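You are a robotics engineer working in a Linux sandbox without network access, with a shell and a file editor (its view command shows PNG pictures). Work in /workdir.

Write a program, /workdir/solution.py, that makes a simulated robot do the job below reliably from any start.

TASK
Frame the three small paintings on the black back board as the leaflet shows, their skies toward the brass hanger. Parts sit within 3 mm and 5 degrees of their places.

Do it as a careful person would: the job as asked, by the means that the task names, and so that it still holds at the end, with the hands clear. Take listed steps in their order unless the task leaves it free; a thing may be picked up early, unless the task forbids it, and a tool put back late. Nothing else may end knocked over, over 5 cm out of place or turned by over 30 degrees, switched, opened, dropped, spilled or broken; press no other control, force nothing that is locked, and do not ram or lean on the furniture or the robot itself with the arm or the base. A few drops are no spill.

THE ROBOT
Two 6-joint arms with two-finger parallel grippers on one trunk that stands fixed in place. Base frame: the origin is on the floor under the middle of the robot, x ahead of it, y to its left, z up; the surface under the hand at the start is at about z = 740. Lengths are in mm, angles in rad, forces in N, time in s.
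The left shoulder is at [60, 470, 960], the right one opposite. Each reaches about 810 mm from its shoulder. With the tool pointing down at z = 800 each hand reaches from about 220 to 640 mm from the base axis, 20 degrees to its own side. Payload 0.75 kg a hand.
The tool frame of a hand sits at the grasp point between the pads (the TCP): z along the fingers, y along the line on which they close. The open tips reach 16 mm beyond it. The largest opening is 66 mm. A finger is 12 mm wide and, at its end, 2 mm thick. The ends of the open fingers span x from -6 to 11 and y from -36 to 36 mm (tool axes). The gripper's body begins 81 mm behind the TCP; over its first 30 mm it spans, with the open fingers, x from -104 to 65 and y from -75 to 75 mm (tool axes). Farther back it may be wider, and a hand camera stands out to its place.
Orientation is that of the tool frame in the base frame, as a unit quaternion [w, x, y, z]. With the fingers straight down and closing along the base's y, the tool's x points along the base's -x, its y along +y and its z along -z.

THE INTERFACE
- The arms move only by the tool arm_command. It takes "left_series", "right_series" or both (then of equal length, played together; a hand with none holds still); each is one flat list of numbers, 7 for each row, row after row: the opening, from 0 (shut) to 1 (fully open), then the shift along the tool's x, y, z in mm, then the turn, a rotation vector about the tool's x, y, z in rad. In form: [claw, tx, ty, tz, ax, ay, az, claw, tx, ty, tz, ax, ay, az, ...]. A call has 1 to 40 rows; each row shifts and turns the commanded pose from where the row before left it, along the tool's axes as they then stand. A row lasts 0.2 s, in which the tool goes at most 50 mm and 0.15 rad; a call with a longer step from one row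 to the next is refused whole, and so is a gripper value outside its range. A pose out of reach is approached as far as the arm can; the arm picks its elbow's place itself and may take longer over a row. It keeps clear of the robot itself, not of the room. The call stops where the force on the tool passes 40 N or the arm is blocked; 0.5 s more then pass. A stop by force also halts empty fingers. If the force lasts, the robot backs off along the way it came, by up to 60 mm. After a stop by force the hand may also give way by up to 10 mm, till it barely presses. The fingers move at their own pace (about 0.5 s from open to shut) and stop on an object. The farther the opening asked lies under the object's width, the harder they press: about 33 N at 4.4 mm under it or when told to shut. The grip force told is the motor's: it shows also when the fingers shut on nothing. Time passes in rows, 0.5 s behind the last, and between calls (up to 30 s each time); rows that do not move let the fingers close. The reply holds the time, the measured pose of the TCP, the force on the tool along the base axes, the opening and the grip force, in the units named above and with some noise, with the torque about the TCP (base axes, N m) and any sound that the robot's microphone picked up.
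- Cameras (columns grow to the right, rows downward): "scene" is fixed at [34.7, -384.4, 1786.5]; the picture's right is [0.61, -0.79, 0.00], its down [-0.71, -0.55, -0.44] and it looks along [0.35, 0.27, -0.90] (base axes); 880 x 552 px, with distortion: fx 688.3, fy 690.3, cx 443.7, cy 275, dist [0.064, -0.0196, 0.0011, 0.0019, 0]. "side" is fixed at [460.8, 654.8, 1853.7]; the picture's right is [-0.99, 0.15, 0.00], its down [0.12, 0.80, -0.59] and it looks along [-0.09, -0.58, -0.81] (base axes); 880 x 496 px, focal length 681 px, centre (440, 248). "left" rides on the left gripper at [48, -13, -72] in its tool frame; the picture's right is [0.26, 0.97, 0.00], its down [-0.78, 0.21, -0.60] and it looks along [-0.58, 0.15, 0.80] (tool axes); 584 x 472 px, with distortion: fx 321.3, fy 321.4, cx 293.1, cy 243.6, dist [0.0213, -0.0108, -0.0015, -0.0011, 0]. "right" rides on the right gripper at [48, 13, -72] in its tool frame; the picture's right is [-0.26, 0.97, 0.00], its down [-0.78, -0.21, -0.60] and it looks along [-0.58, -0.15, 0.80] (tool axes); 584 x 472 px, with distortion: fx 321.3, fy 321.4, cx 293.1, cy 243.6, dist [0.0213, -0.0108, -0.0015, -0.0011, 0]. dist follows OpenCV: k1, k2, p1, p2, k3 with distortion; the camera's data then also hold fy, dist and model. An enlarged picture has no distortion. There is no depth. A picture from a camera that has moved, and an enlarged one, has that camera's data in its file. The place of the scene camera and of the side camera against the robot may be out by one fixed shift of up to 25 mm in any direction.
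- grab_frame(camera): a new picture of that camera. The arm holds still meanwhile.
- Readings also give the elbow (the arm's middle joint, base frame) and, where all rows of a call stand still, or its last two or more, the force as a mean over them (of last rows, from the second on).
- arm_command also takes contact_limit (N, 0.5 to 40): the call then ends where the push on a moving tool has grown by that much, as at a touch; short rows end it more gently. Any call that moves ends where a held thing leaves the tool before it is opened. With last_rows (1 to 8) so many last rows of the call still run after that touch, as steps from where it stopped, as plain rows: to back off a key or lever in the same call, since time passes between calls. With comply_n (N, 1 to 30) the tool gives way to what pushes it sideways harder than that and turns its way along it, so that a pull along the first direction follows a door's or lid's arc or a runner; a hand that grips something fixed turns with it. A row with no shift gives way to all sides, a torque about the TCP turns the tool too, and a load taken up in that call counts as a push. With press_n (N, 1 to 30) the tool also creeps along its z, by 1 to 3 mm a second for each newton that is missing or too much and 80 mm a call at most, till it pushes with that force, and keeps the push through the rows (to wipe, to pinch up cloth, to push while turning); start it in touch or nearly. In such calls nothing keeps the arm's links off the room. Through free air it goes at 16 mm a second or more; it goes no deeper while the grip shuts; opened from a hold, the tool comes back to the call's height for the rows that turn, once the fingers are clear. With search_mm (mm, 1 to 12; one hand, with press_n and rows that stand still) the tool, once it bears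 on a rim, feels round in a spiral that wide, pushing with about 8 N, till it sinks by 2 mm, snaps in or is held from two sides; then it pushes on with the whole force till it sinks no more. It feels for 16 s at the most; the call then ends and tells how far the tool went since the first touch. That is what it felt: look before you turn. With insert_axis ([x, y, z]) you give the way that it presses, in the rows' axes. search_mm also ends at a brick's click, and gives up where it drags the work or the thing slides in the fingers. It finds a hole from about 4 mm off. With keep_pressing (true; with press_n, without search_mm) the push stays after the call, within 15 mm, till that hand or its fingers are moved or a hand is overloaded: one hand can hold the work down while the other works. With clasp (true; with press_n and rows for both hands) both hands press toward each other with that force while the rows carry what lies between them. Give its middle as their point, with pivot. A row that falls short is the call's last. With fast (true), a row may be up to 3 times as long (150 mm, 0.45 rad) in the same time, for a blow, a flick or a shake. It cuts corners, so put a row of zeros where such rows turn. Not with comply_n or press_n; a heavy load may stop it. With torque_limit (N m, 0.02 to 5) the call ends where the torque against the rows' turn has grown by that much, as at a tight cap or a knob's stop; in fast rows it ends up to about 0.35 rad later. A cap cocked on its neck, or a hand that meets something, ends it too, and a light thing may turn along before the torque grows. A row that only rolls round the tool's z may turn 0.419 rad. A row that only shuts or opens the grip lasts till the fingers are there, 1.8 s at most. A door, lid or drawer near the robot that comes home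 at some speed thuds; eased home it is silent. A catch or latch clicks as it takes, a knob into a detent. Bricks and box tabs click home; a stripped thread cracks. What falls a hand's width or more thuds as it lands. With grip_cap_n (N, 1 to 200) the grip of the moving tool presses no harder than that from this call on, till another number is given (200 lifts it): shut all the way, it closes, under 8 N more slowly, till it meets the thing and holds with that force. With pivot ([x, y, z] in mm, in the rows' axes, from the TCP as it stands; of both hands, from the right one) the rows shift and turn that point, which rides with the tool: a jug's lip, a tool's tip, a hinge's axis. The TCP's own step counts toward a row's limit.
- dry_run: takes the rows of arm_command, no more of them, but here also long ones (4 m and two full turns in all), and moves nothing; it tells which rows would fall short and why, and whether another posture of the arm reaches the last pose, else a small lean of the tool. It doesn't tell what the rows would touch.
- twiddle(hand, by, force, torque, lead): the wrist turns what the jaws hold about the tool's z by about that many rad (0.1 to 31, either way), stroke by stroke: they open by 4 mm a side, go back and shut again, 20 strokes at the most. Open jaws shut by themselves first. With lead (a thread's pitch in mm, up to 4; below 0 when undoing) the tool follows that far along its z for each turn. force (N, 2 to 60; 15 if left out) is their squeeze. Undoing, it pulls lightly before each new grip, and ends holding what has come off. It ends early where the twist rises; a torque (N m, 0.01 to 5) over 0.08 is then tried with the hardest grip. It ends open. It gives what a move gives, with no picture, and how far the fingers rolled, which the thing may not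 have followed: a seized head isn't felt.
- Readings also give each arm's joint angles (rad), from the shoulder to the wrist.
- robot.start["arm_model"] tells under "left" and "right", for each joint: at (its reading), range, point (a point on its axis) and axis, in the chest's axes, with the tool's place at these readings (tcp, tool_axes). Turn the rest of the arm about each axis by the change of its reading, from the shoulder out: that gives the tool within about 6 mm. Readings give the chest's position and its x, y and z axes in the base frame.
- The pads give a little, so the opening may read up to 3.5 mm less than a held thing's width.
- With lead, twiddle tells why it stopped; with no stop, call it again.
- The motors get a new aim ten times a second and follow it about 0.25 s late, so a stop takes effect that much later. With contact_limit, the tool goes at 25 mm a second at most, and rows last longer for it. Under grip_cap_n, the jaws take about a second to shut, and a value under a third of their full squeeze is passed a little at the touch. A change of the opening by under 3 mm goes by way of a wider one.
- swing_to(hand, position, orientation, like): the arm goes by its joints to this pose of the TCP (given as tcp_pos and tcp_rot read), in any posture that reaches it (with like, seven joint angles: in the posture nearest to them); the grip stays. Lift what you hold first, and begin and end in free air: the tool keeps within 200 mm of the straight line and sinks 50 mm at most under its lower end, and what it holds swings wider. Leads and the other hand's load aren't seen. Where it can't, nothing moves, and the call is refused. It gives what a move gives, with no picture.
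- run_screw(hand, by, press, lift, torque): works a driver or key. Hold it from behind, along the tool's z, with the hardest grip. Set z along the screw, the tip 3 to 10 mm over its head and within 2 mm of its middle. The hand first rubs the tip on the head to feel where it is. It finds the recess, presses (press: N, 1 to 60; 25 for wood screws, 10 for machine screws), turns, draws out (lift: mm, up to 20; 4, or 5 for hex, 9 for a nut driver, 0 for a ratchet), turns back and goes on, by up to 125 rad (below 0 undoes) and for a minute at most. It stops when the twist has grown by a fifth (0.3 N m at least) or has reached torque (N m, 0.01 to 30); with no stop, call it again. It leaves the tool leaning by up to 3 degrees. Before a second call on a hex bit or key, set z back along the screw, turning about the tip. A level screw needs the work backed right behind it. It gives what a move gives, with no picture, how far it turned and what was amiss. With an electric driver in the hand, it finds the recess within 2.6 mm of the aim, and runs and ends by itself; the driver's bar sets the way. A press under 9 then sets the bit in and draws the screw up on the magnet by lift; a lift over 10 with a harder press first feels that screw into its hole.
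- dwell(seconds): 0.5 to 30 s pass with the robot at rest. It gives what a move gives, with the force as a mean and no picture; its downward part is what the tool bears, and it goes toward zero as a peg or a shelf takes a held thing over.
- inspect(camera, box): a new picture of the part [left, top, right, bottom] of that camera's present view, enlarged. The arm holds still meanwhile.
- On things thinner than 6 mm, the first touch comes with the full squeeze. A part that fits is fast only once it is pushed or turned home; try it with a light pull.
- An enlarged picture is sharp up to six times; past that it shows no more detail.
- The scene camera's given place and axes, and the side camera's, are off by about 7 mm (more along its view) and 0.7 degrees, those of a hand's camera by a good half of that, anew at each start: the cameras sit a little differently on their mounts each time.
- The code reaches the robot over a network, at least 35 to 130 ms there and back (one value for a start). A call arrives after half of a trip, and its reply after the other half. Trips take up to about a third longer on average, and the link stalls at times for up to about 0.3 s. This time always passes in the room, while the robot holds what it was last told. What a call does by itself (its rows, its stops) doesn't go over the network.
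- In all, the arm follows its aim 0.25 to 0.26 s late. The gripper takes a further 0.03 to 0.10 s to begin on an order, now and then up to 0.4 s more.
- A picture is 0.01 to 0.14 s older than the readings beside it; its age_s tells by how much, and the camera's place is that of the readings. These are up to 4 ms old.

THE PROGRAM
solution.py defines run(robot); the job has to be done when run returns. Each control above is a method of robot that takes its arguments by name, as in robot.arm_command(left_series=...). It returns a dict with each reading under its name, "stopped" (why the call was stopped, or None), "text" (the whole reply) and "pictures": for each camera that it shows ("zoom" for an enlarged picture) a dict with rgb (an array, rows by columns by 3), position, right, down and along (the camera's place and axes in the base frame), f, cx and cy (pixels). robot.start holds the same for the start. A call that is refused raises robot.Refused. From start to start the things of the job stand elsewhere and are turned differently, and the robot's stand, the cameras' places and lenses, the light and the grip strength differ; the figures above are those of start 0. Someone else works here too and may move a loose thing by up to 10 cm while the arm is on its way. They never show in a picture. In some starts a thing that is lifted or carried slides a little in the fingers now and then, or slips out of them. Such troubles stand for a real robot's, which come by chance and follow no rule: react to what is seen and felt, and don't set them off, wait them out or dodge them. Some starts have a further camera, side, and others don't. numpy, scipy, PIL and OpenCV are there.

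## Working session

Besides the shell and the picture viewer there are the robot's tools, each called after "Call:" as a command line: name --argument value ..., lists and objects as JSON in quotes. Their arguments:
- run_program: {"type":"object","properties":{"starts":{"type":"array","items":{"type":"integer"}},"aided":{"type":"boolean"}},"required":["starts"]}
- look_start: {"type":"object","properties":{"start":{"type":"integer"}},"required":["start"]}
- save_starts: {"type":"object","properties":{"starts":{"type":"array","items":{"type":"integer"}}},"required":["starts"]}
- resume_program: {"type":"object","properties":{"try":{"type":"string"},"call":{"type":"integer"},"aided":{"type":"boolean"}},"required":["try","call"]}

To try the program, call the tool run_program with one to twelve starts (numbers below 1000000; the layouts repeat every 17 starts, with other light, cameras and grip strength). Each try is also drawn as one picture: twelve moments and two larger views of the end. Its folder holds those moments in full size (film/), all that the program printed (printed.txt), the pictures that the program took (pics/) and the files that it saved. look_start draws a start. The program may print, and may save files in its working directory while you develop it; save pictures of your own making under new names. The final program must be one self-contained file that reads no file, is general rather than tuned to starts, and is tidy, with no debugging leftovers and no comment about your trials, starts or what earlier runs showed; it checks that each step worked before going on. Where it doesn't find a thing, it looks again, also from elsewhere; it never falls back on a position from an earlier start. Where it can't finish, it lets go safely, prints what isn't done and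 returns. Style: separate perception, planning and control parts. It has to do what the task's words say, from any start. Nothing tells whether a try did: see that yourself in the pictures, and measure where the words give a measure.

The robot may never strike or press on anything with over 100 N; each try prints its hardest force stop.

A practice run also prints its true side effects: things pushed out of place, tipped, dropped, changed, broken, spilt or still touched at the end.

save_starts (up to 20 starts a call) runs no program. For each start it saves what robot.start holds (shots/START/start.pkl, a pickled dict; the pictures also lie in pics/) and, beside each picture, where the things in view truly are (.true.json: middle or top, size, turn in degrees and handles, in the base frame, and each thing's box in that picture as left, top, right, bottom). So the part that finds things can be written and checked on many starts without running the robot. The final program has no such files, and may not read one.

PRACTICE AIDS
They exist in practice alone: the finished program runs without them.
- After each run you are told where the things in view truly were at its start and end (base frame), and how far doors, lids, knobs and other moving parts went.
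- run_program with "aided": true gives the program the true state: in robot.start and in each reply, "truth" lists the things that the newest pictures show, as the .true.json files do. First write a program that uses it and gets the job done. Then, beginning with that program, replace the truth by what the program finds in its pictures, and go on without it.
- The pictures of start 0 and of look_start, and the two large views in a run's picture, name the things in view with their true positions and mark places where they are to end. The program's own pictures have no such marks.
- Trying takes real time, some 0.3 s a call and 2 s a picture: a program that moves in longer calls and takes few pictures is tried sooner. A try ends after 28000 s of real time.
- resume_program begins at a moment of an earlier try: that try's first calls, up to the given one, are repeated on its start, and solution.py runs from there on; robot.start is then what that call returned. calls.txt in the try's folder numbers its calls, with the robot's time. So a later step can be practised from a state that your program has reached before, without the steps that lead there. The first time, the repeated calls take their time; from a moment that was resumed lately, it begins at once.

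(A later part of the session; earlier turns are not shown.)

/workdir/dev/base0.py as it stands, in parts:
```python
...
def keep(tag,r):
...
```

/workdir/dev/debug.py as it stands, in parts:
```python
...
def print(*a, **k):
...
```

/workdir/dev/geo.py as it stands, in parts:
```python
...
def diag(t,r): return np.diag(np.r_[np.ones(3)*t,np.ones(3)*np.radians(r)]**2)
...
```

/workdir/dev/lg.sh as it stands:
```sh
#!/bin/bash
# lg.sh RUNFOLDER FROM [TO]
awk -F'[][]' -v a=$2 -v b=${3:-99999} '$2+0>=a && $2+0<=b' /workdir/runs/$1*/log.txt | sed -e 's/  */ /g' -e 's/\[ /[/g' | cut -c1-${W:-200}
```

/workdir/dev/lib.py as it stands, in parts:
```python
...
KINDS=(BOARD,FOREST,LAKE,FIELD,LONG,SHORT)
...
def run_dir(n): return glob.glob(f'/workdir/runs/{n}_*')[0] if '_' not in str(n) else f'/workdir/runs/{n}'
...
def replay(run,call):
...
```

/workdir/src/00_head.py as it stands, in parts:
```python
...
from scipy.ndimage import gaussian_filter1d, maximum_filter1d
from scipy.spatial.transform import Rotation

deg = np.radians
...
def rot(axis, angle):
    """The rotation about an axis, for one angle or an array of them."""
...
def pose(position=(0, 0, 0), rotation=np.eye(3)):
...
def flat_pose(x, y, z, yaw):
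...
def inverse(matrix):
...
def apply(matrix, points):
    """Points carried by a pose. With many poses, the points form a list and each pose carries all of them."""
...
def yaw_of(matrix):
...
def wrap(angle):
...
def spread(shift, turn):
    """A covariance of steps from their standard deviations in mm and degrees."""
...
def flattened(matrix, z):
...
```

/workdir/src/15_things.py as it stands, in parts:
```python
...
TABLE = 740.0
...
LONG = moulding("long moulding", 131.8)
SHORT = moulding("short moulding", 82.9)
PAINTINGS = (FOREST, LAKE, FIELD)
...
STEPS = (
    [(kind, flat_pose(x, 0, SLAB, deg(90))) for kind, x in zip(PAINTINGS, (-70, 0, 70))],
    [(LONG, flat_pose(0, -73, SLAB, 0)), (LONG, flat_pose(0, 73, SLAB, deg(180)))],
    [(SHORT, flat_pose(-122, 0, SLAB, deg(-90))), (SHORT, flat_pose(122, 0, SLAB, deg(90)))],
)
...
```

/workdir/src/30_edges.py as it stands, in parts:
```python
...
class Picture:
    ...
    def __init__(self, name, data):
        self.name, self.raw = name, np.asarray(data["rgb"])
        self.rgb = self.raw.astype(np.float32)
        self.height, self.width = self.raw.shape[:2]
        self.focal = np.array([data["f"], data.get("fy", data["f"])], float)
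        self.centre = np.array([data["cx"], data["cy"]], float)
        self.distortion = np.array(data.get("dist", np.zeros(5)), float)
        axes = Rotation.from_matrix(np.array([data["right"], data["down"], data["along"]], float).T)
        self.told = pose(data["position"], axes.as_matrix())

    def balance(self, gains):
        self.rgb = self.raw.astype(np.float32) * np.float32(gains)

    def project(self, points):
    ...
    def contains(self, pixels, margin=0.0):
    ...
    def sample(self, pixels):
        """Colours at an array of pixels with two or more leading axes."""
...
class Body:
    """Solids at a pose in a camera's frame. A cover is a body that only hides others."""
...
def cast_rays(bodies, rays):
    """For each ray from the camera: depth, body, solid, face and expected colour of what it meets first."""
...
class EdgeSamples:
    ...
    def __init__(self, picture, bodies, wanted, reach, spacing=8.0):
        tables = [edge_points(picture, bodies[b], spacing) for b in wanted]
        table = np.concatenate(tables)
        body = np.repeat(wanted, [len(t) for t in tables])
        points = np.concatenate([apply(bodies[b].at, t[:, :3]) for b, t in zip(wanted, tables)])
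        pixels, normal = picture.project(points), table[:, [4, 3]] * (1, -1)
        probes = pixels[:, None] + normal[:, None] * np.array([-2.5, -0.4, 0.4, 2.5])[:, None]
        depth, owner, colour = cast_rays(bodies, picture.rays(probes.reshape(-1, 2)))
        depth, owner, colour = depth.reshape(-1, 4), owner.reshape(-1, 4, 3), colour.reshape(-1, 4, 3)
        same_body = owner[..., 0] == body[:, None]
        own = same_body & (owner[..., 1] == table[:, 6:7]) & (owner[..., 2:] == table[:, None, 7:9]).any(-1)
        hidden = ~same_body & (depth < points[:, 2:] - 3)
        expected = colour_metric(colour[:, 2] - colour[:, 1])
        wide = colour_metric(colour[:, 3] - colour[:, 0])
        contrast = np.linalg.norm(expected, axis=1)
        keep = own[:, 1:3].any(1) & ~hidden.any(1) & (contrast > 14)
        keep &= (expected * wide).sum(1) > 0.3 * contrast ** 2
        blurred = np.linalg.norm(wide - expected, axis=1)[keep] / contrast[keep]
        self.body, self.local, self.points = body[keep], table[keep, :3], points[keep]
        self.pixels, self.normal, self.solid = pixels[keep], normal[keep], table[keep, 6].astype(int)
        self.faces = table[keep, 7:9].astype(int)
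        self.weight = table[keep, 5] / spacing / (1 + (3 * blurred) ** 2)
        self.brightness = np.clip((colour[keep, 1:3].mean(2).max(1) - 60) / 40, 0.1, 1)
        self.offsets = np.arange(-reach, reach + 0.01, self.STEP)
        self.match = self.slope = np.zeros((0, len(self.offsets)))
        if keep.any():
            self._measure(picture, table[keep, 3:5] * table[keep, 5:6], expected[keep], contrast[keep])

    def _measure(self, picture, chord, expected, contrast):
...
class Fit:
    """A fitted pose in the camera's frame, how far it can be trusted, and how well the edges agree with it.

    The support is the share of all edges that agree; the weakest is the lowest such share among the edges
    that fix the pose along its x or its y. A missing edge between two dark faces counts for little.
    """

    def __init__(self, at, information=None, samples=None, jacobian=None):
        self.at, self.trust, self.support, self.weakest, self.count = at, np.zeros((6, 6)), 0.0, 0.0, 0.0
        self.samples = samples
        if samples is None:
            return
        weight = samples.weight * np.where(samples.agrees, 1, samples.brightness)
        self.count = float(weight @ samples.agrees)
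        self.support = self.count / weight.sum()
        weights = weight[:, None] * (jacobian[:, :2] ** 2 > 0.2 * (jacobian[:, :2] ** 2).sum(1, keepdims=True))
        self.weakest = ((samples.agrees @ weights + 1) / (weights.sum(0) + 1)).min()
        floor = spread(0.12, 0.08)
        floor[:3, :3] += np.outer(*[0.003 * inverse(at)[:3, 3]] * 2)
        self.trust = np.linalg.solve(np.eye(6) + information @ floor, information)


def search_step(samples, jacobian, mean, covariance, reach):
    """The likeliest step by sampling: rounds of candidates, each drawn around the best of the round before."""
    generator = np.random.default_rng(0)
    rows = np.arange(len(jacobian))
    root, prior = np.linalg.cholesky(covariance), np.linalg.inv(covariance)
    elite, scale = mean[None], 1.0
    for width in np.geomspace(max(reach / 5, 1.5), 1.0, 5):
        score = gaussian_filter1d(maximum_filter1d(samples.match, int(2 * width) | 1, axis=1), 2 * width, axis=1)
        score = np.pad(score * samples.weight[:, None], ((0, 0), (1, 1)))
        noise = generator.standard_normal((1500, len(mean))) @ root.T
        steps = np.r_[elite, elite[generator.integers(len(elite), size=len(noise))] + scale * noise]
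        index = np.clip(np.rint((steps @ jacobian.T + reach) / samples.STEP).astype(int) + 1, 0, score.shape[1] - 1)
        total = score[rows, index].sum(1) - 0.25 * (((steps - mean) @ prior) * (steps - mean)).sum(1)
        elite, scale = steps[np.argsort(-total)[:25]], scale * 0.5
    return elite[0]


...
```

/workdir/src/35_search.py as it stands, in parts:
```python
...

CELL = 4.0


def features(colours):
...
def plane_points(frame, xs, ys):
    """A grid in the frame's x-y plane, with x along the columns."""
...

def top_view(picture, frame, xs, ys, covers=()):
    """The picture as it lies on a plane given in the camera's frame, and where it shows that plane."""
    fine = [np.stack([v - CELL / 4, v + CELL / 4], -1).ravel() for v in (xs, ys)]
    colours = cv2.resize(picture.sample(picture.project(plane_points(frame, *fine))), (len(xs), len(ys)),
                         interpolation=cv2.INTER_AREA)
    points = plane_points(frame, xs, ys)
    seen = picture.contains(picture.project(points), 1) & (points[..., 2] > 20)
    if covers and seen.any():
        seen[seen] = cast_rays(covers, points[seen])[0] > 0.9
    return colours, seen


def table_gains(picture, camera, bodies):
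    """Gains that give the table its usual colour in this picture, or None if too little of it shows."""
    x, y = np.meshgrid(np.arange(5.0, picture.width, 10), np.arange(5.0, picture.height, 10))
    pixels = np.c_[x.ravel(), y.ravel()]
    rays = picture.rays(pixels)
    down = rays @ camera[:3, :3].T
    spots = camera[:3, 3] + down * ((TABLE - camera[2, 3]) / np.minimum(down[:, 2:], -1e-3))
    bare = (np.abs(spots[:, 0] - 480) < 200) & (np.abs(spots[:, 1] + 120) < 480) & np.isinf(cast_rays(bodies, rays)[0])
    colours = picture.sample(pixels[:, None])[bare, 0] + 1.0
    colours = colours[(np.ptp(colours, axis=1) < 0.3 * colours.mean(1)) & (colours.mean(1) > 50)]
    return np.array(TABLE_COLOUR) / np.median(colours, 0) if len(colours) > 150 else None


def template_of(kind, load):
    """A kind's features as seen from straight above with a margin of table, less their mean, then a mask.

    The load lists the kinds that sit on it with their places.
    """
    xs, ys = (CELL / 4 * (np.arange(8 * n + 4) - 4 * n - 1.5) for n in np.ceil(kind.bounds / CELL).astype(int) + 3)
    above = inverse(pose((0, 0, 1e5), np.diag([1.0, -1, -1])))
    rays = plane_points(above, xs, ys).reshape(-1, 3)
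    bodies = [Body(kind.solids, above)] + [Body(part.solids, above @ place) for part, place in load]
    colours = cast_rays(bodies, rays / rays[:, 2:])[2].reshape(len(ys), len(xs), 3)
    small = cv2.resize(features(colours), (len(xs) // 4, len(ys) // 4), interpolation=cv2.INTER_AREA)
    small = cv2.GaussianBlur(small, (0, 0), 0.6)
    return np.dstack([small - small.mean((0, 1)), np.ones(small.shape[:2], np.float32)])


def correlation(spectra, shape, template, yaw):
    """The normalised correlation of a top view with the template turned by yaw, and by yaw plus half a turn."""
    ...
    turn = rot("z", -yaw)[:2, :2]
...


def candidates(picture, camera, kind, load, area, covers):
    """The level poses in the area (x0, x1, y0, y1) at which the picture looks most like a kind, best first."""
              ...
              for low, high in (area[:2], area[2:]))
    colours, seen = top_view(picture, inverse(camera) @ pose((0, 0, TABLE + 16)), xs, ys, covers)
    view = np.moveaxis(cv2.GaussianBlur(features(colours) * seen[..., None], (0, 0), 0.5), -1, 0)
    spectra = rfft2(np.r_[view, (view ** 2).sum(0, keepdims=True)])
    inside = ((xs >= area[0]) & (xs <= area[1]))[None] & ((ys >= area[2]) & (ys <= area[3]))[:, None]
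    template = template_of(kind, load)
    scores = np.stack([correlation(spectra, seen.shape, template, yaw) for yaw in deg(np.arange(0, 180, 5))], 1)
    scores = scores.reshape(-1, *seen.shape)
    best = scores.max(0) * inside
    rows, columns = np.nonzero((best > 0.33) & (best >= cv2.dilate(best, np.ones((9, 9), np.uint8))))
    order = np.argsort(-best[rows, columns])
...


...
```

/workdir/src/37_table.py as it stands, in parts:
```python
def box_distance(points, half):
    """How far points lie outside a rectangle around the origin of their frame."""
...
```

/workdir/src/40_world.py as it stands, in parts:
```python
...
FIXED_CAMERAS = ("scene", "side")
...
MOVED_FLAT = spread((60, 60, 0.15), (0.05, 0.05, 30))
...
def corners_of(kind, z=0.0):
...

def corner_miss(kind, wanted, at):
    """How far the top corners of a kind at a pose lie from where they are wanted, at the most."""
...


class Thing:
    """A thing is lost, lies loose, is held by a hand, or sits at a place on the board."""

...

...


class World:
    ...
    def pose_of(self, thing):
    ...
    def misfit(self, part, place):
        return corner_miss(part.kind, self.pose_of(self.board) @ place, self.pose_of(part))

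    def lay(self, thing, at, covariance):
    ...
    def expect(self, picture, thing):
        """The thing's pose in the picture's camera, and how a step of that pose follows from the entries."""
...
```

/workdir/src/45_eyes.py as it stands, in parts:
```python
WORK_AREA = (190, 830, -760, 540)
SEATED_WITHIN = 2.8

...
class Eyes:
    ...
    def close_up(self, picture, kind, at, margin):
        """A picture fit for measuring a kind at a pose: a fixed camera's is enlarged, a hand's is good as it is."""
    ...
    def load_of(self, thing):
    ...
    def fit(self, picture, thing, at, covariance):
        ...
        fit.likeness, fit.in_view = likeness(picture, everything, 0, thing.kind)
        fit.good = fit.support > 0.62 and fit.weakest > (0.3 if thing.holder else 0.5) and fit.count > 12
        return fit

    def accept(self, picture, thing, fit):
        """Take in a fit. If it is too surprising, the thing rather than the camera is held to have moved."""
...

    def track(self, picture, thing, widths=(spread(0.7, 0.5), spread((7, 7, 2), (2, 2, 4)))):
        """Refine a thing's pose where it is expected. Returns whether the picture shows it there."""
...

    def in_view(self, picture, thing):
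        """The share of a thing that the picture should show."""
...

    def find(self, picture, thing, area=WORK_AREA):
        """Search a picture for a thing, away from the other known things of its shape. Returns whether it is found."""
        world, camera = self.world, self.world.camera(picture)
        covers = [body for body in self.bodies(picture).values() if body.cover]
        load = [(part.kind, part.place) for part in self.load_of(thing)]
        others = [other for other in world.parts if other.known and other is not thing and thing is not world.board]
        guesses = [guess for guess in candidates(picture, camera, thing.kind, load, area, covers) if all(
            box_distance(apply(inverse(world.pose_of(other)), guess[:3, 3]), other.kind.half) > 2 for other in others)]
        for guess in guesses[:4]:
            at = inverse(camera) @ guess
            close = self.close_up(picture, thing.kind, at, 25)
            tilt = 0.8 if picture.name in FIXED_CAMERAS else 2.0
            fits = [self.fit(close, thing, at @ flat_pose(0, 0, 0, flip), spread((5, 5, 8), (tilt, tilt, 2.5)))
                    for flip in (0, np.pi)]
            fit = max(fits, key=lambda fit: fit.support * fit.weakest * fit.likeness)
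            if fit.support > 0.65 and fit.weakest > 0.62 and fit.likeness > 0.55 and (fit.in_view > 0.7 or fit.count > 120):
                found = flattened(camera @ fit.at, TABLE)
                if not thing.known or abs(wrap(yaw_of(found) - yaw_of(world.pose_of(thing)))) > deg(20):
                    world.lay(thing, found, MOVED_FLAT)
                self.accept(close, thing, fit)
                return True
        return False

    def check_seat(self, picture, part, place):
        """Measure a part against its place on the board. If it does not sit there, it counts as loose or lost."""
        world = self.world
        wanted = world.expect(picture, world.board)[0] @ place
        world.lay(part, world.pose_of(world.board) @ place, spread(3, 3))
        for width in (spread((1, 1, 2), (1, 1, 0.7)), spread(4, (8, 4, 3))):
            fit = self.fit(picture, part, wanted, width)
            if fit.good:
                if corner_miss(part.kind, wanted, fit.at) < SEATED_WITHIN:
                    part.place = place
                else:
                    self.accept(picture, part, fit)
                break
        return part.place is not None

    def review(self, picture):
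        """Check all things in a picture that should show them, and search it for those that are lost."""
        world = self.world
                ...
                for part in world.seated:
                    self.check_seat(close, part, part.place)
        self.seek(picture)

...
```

```bash
cd /workdir
python3 - <<'E'
p='src/00_head.py'; s=open(p).read()
s=s.replace("from scipy.spatial.transform","from scipy.optimize import linprog\nfrom scipy.spatial.transform")
open(p,'w').write(s)

p='src/30_edges.py'; s=open(p).read()
s=s.replace("""        self.rgb = self.raw.astype(np.float32)
        self.height""","""        self.balance(np.ones(3))
        self.height""")
s=s.replace("""        self.rgb = self.raw.astype(np.float32) * np.float32(gains)
""","""        self.rgb, self.white = self.raw.astype(np.float32) * np.float32(gains), 240 * gains
""")
s=s.replace("""        self.brightness = np.clip((colour[keep, 1:3].mean(2).max(1) - 60) / 40, 0.1, 1)
""","""        self.clarity = np.clip((colour[keep, 1:3].mean(2).max(1) - 60) / 40, 0.1, 1)
""")
s=s.replace("""        if keep.any():
            self._measure(""","""        if keep.any():
            self.clarity[(picture.sample(probes[keep]) > picture.white).all((1, 2))] = 0.1
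            self._measure(""")
s=s.replace("samples.brightness","samples.clarity")
s=s.replace("A missing edge between two dark faces counts for little.","A missing edge in the dark or in a glare counts for little.")
open(p,'w').write(s)

p='src/35_search.py'; s=open(p).read()
s=s.replace('''CELL = 4.0
''','''CELL = 4.0
FROM_ABOVE = inverse(pose((0, 0, 1e5), np.diag([1.0, -1, -1])))
''')
a=s.index("def top_view("); b=s.index("def table_gains(")
s=s[:a]+'''def top_view(picture, frame, xs, ys):
    """The picture as it lies on a plane given in the camera's frame, and where it shows that plane."""
    fine = [np.stack([v - CELL / 4, v + CELL / 4], -1).ravel() for v in (xs, ys)]
    colours = cv2.resize(picture.sample(picture.project(plane_points(frame, *fine))), (len(xs), len(ys)),
                         interpolation=cv2.INTER_AREA)
    points = plane_points(frame, xs, ys)
    return colours, picture.contains(picture.project(points), 1) & (points[..., 2] > 20)


def unexplained(picture, frame, xs, ys, bodies):
    """The features of a top view, wiped out where the known bodies account for them."""
    colours, seen = top_view(picture, frame, xs, ys)
    view = features(colours) * seen[..., None]
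    _, owner, expected = cast_rays(bodies, plane_points(frame, xs, ys)[seen])
    rest = 1 - np.exp(-0.5 * (np.linalg.norm(view[seen] - features(expected), axis=1) / 32) ** 4)
    covers = [b for b, body in enumerate(bodies) if body.cover]
    view[seen] *= np.where(owner[:, 0] < 0, 1, rest * ~np.isin(owner[:, 0], covers))[:, None]
    return view


'''+s[b:]
s=s.replace("""    above = inverse(pose((0, 0, 1e5), np.diag([1.0, -1, -1])))
    rays = plane_points(above, xs, ys).reshape(-1, 3)
    bodies = [Body(kind.solids, above)] + [Body(part.solids, above @ place) for part, place in load]
""","""    rays = plane_points(FROM_ABOVE, xs, ys).reshape(-1, 3)
    bodies = [Body(kind.solids, FROM_ABOVE)] + [Body(part.solids, FROM_ABOVE @ place) for part, place in load]
""")
s=s.replace("def candidates(picture, camera, kind, load, area, covers):","def candidates(picture, camera, kind, load, area, bodies):")
s=s.replace("""    colours, seen = top_view(picture, inverse(camera) @ pose((0, 0, TABLE + 16)), xs, ys, covers)
    view = np.moveaxis(cv2.GaussianBlur(features(colours) * seen[..., None], (0, 0), 0.5), -1, 0)
""","""    view = unexplained(picture, inverse(camera) @ pose((0, 0, TABLE + 16)), xs, ys, bodies)
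    shape, view = view.shape[:2], np.moveaxis(cv2.GaussianBlur(view, (0, 0), 0.5), -1, 0)
""")
s=s.replace("correlation(spectra, seen.shape,","correlation(spectra, shape,").replace("scores.reshape(-1, *seen.shape)","scores.reshape(-1, *shape)")
s=s.replace("(best > 0.33)","(best > 0.25)")
open(p,'w').write(s)

p='src/40_world.py'; s=open(p).read()
a=s.index("def corner_miss("); b=s.index("class Thing:")
s=s[:a]+s[b:]
s=s.replace("""        return corner_miss(part.kind, self.pose_of(self.board) @ place, self.pose_of(part))
""",'''        """How far a part's corners lie from where they belong, at the most."""
        corners, at = corners_of(part.kind), inverse(self.pose_of(self.board) @ place) @ self.pose_of(part)
        return np.linalg.norm(apply(at, corners) - corners, axis=1).max()

    def perched(self, part):
        """Whether a loose part rests on something other than the table."""
        return part.loose and apply(self.pose_of(part), corners_of(part.kind))[:, 2].max() > TABLE + 6

    def heights(self, points, but):
        """The height of whatever lies at these points, leaving out one thing."""
        bodies = [Body(thing.kind.solids, FROM_ABOVE @ self.pose_of(thing))
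                  for thing in self.things if thing.known and not thing.holder and thing is not but]
        rays = apply(FROM_ABOVE, points.reshape(-1, 3))
        return np.maximum(FROM_ABOVE[2, 3] - cast_rays(bodies, rays / rays[:, 2:])[0], TABLE).reshape(points.shape[:-1])

    def resting(self, part, guess, eye):
        """How a part rests on the other things if, from the eye, it seems to lie on the table at the guess."""
        half, sight, at = part.kind.half - 2, eye - guess[:3, 3], guess
        foot = plane_points(np.eye(4), *(np.linspace(-h, h, int(h / 2)) for h in half)).reshape(-1, 3)
        for _ in range(3):
            under = self.heights(apply(flattened(at, TABLE), foot), part) - TABLE
            *slope, height = linprog((0, 0, 1), -np.c_[foot[:, :2], np.ones(len(foot))], -under,
                                     bounds=((-0.5, 0.5), (-0.4, 0.4), (0, None))).x
            at = pose(sight * height / sight[2]) @ guess @ pose(rotation=rot("y", -slope[0]) @ rot("x", slope[1]))
        return at
''')
open(p,'w').write(s)

p='src/45_eyes.py'; s=open(p).read()
s=s.replace("""        fit.good = fit.support > 0.62 and fit.weakest > (0.3 if thing.holder else 0.5) and fit.count > 12
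""","")
a=s.index("    def track(self"); b=s.index("    def in_view(self")
s=s[:a]+'''    def best_fit(self, picture, thing, at, covariances):
        """Fit with wider and wider covariances till the edges agree. Returns the best fit, or None if all are poor."""
        fits = []
        for covariance in covariances:
            fits.append(self.fit(picture, thing, at, covariance))
            if fits[-1].support > 0.7 and fits[-1].weakest > 0.6:
                break
        fit = max(fits, key=lambda fit: fit.support + 0.3 * fit.weakest - 0.04 * fits.index(fit))
        return fit if fit.support > 0.6 and fit.count > 12 and (fit.weakest > 0.5 or fit.likeness > 0.55) else None

    def track(self, picture, thing, widths=(spread(0.7, 0.5), spread((7, 7, 2), (2, 2, 4)))):
        """Refine a thing's pose where it is expected. Returns whether the picture shows it there."""
        at, doubt = self.world.expect(picture, thing)[0], self.world.doubt(picture, thing)
        fit = self.best_fit(picture, thing, at, [2 * doubt + width for width in widths])
        if fit:
            self.accept(picture, thing, fit)
        return fit is not None

'''+s[b:]
a=s.index("    def find(self"); b=s.index("    def review(self")
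s=s[:a]+'''    def find(self, picture, thing, area=WORK_AREA):
        """Search a picture for a thing. Returns whether it is found."""
        world, camera = self.world, self.world.camera(picture)
        bodies = [body for key, body in self.bodies(picture).items() if key not in [thing] + self.load_of(thing)]
        load = [(part.kind, part.place) for part in self.load_of(thing)]
        guesses = [guess for guess in candidates(picture, camera, thing.kind, load, area, bodies)
                   if not self.is_double(thing, guess)]
        for guess in guesses[:5]:
            rest = guess if thing is world.board else world.resting(thing, guess, camera[:3, 3])
            perched, at = rest[2, 3] > TABLE + 1, inverse(camera) @ rest
            close = self.close_up(picture, thing.kind, at, 25)
            tilt = (12, 3) if perched else (0.8, 0.8) if picture.name in FIXED_CAMERAS else (2, 2)
            fits = [self.fit(close, thing, at @ flat_pose(0, 0, 0, flip), spread((5, 5, 8), (*tilt, 2.5)))
                    for flip in (0, np.pi)]
            fit = max(fits, key=lambda fit: fit.support * fit.weakest * fit.likeness)
            if fit.support > 0.65 and fit.weakest > 0.6 and fit.likeness > 0.55 and (fit.in_view > 0.7 or fit.count > 120):
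                found = camera @ fit.at
                if perched:
                    world.lay(thing, found, spread((30, 30, 6), (12, 4, 10)))
                elif not thing.known or abs(wrap(yaw_of(found) - yaw_of(world.pose_of(thing)))) > deg(20):
                    world.lay(thing, flattened(found, TABLE), MOVED_FLAT)
                self.accept(close, thing, fit)
                return True
        return False

    def is_double(self, thing, guess):
        """Whether a guess for a moulding lies along another moulding that is known already."""
        for other in self.world.parts:
            if other.known and other is not thing and {thing.kind, other.kind} <= {LONG, SHORT}:
                relative = inverse(self.world.pose_of(other)) @ guess
                if abs(relative[1, 0]) < 0.2 and box_distance(relative[:3, 3], other.kind.half) < 4:
                    return True
        return False

    def check_seat(self, picture, part):
        """Measure a part against its place. If it does not sit there, it counts as loose from now on."""
        world = self.world
        wanted = world.expect(picture, world.board)[0] @ part.place
        fit = self.best_fit(picture, part, wanted, (spread((1, 1, 1.5), (1, 0.7, 0.5)), spread(4, (8, 4, 3))))
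        if fit and fit.apparent_shift(wanted) < SEATED_WITHIN:
            return True
        world.lay(part, world.pose_of(part), spread(4, (8, 4, 3)))
        if fit:
            self.accept(picture, part, fit)
        return False

'''+s[b:]
s=s.replace("self.check_seat(close, part, part.place)","self.check_seat(close, part)")
s=s.replace("SEATED_WITHIN = 2.8","SEATED_WITHIN = 2.3")
open(p,'w').write(s)

p='src/30_edges.py'; s=open(p).read()
s=s.replace('''

def search_step(''','''
    def apparent_shift(self, other):
        """How far, in mm across the line of sight, the fitted edges lie from where another pose would have them."""
        here, there = apply(self.at, self.samples.local), apply(other, self.samples.local)
        shift = (here[:, :2] - there[:, :2] * here[:, 2:] / there[:, 2:]) * here[:, 2:] / np.linalg.norm(here, axis=1)[:, None]
        return np.percentile(np.abs((shift * self.samples.normal).sum(1)), 96)


def search_step(''')
open(p,'w').write(s)
E
cat > dev/t3.py <<'E'
from lib import *
import re
# seat checks: true seats, and the same with the place pretended lower at one or both ends
for run in sys.argv[1:]:
    L=open(run_dir(run)+'/log.txt').read().split('\n'); seen=0
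    for l in L:
        m=re.match(r'\[(\d+)\]\s+SEAT (\w+) (\w+ \w+)',l)
        if not m: continue
        call=int(m[1])
        if call>900: break
        e,w,p=replay(run,call)
        kind={k.name:k for k in KINDS}[m[3]]
        if m[2]!='scene':
            cand=[t for t in w.parts if t.kind is kind and t.place is None]
            part,place=min(((t,pl) for t in cand for st in STEPS for k,pl in st if k is kind),key=lambda a:w.misfit(*a)); part.known=True; part.place=place
        else: part=[t for t in w.seated if t.kind is kind][0]
        e.track(p,w.board); out=[]
        h=7.3 if kind in PAINTINGS else 10; arm=40 if kind in PAINTINGS else 85 if kind is LONG else 42
        for dz,pitch,roll in ((0,0,0),(h,0,0),(h/2,h/2/arm,0),(h/2,-h/2/arm,0),(h/2,0,h/2/20)):
            wanted=w.expect(p,w.board)[0]@part.place@pose((0,0,-dz),rot('y',pitch)@rot('x',roll))
            f=e.best_fit(p,part,wanted,(spread((1,1,1.5),(1,.7,.5)),spread(4,(8,4,3))))
            out.append('%.1f'%f.apparent_shift(wanted) if f else 'x')
        print(run[4:],call,m[2],m[3][:6],*out,flush=True)
E
cd dev; python3 t3.py 022_start31 > /tmp/a.txt 2>&1 & python3 t3.py 022_start19 > /tmp/b.txt 2>&1; wait; cat /tmp/a.txt /tmp/b.txt
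```

```text
start31 172 right lake p 0.2 2.1 1.4 1.5 3.1
start31 194 scene lake p 0.2 2.5 2.1 2.2 3.1
start31 276 right field  0.3 2.4 1.6 1.6 2.9
start31 297 scene lake p 0.2 2.5 2.1 2.2 3.1
start31 297 scene field  0.4 3.3 2.8 2.8 1.4
start31 393 right forest 0.4 2.3 1.7 1.5 3.5
start31 440 right long m 0.7 2.2 2.3 0.9 4.3
start31 445 scene forest 0.3 2.0 1.8 1.6 3.3
start31 445 scene lake p 0.2 2.4 2.1 2.1 3.1
start31 445 scene field  0.3 3.2 2.7 2.7 1.4
start31 691 scene forest 0.3 2.4 2.1 2.0 2.9
start31 691 scene lake p 0.5 2.8 2.4 2.5 2.8
start31 691 scene field  0.6 3.5 3.0 3.0 1.2
start19 76 right lake p 0.2 3.5 2.7 1.8 2.8
start19 128 scene lake p 0.3 1.7 1.3 2.3 2.7
start19 147 scene lake p 0.3 1.7 1.3 2.4 2.8
start19 202 right forest 0.3 4.2 1.3 3.1 3.0
start19 214 scene forest 0.4 1.6 1.3 2.2 2.9
start19 214 scene lake p 0.4 1.5 1.4 2.2 2.7
start19 298 right field  0.4 3.8 2.6 2.1 1.3
start19 349 right long m 0.1 1.3 1.5 0.8 4.8
start19 356 scene forest 0.1 1.9 0.9 2.6 3.1
start19 356 scene lake p 0.1 1.9 1.0 2.5 2.9
start19 356 scene field  0.3 2.2 1.1 2.8 3.0
start19 594 scene forest 0.2 2.0 0.8 2.6 3.0
start19 594 scene lake p 0.3 2.0 0.9 2.7 2.9
start19 594 scene field  0.3 2.1 0.8 2.8 3.2
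start19 822 scene forest 0.3 2.1 0.7 2.7 3.4
start19 822 scene lake p 0.4 2.0 0.9 2.7 3.3
start19 822 scene field  0.8 1.9 0.7 2.6 3.5
start19 855 scene forest 2.8 4.9 0.9 6.0 3.9
start19 855 scene lake p 0.2 4.6 0.8 5.9 4.1
start19 855 scene field  0.6 4.4 0.7 1.5 4.4
start19 870 right long m 0.4 1.4 0.8 1.6 5.6
```

```bash
cd /workdir && ls -la . src dev && wc -l src/*.py dev/debug.py
```

```text
.:
total 144
drwxr-xr-x  9 agent agent  4096 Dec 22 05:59 .
drwxr-xr-x 22 root  root   4096 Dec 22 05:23 ..
drwxr-xr-x  2 agent agent  4096 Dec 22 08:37 dev
drwxr-xr-x  2 agent agent  4096 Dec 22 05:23 pics
drwxr-xr-x 41 agent agent  4096 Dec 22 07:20 runs
drwxr-xr-x 19 agent agent  4096 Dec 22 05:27 shots
-rw-r--r--  1 agent agent 99641 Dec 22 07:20 solution.py
drwxr-xr-x  2 agent agent  4096 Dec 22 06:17 src
drwxr-xr-x  3 agent agent  4096 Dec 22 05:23 start0
-rw-r--r--  1 agent agent   728 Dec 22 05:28 tab.py
drwxr-xr-x  2 agent agent  4096 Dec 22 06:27 v

dev:
total 11728
drwxr-xr-x 2 agent agent     4096 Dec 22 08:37 .
drwxr-xr-x 9 agent agent     4096 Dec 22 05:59 ..
-rw-r--r-- 1 agent agent     1306 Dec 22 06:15 a.txt
-rw-r--r-- 1 agent agent     1047 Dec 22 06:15 b.txt
-rw-r--r-- 1 agent agent     4238 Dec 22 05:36 base0.py
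-rw-r--r-- 1 agent agent      405 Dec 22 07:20 build.py
-rw-r--r-- 1 agent agent      231 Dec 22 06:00 data.py
-rw-r--r-- 1 agent agent     5773 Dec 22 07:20 debug.py
-rw-r--r-- 1 agent agent      910 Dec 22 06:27 e1.py
-rw-r--r-- 1 agent agent      487 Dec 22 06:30 e2.py
-rw-r--r-- 1 agent agent      398 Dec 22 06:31 e3.py
-rw-r--r-- 1 agent agent     1306 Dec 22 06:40 e4.py
-rw-r--r-- 1 agent agent     1250 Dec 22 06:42 exp1.py
-rw-r--r-- 1 agent agent      562 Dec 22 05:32 g0.py
-rw-r--r-- 1 agent agent     1396 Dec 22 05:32 g1.py
-rw-r--r-- 1 agent agent     2416 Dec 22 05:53 g10.py
-rw-r--r-- 1 agent agent     1640 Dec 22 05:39 g2.pkl
-rw-r--r-- 1 agent agent     1048 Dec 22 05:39 g2.py
-rw-r--r-- 1 agent agent     1521 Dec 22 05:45 g3.py
-rw-r--r-- 1 agent agent     6459 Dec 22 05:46 g4.pkl
-rw-r--r-- 1 agent agent     2182 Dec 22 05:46 g4.py
-rw-r--r-- 1 agent agent     1407 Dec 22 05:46 g5.py
-rw-r--r-- 1 agent agent      752 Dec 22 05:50 g6.pkl
-rw-r--r-- 1 agent agent      707 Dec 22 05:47 g6.py
-rw-r--r-- 1 agent agent   248045 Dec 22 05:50 g7.pkl
-rw-r--r-- 1 agent agent      443 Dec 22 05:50 g7.py
-rw-r--r-- 1 agent agent      410 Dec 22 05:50 g8.py
-rw-r--r-- 1 agent agent     1714 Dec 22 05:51 g9.py
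-rw-r--r-- 1 agent agent     5634 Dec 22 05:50 geo.py
-rw-r--r-- 1 agent agent      754 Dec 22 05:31 k0.py
-rw-r--r-- 1 agent agent      925 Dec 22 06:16 k1.py
-rw-r--r-- 1 agent agent 11448211 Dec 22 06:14 lay.pkl
-rwxr-xr-x 1 agent agent      181 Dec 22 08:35 lg.sh
-rw-r--r-- 1 agent agent     1890 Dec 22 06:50 lib.py
-rw-r--r-- 1 agent agent      480 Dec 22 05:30 mont.py
-rw-r--r-- 1 agent agent      942 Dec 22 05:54 p0.py
-rw-r--r-- 1 agent agent      601 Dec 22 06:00 p1.py
-rw-r--r-- 1 agent agent     2202 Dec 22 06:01 p2.py
-rw-r--r-- 1 agent agent    96861 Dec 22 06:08 p3.pkl
-rw-r--r-- 1 agent agent     1294 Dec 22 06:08 p3.py
-rw-r--r-- 1 agent agent      848 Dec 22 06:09 p4.py
-rw-r--r-- 1 agent agent     1197 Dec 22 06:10 p5.py
-rw-r--r-- 1 agent agent      955 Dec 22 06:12 p6.py
-rw-r--r-- 1 agent agent     1050 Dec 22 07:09 p7.py
-rw-r--r-- 1 agent agent     1078 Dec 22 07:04 r1.py
-rw-r--r-- 1 agent agent     1176 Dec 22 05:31 reach0.py
-rw-r--r-- 1 agent agent     1389 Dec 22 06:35 s1.py
-rw-r--r-- 1 agent agent      426 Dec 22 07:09 t1.py
-rw-r--r-- 1 agent agent      332 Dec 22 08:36 t2.py
-rw-r--r-- 1 agent agent     1303 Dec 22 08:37 t3.py
-rw-r--r-- 1 agent agent     1059 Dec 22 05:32 util.py

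src:
total 120
drwxr-xr-x 2 agent agent  4096 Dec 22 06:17 .
drwxr-xr-x 9 agent agent  4096 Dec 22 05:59 ..
-rw-r--r-- 1 agent agent  3326 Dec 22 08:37 00_head.py
-rw-r--r-- 1 agent agent  2576 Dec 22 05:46 10_shapes.py
-rw-r--r-- 1 agent agent  4667 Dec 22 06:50 15_things.py
-rw-r--r-- 1 agent agent  3115 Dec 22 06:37 20_kin.py
-rw-r--r-- 1 agent agent 14221 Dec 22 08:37 30_edges.py
-rw-r--r-- 1 agent agent  6604 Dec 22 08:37 35_search.py
-rw-r--r-- 1 agent agent  2833 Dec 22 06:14 37_table.py
-rw-r--r-- 1 agent agent  8175 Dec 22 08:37 40_world.py
-rw-r--r-- 1 agent agent 10642 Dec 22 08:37 45_eyes.py
-rw-r--r-- 1 agent agent 19538 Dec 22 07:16 50_plan.py
-rw-r--r-- 1 agent agent  5787 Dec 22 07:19 60_control.py
-rw-r--r-- 1 agent agent 15635 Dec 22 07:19 70_job.py
   100 src/00_head.py
    50 src/10_shapes.py
    93 src/15_things.py
    66 src/20_kin.py
   253 src/30_edges.py
   113 src/35_search.py
    54 src/37_table.py
   167 src/40_world.py
   194 src/45_eyes.py
   350 src/50_plan.py
   128 src/60_control.py
   346 src/70_job.py
    95 dev/debug.py
  2009 total
```

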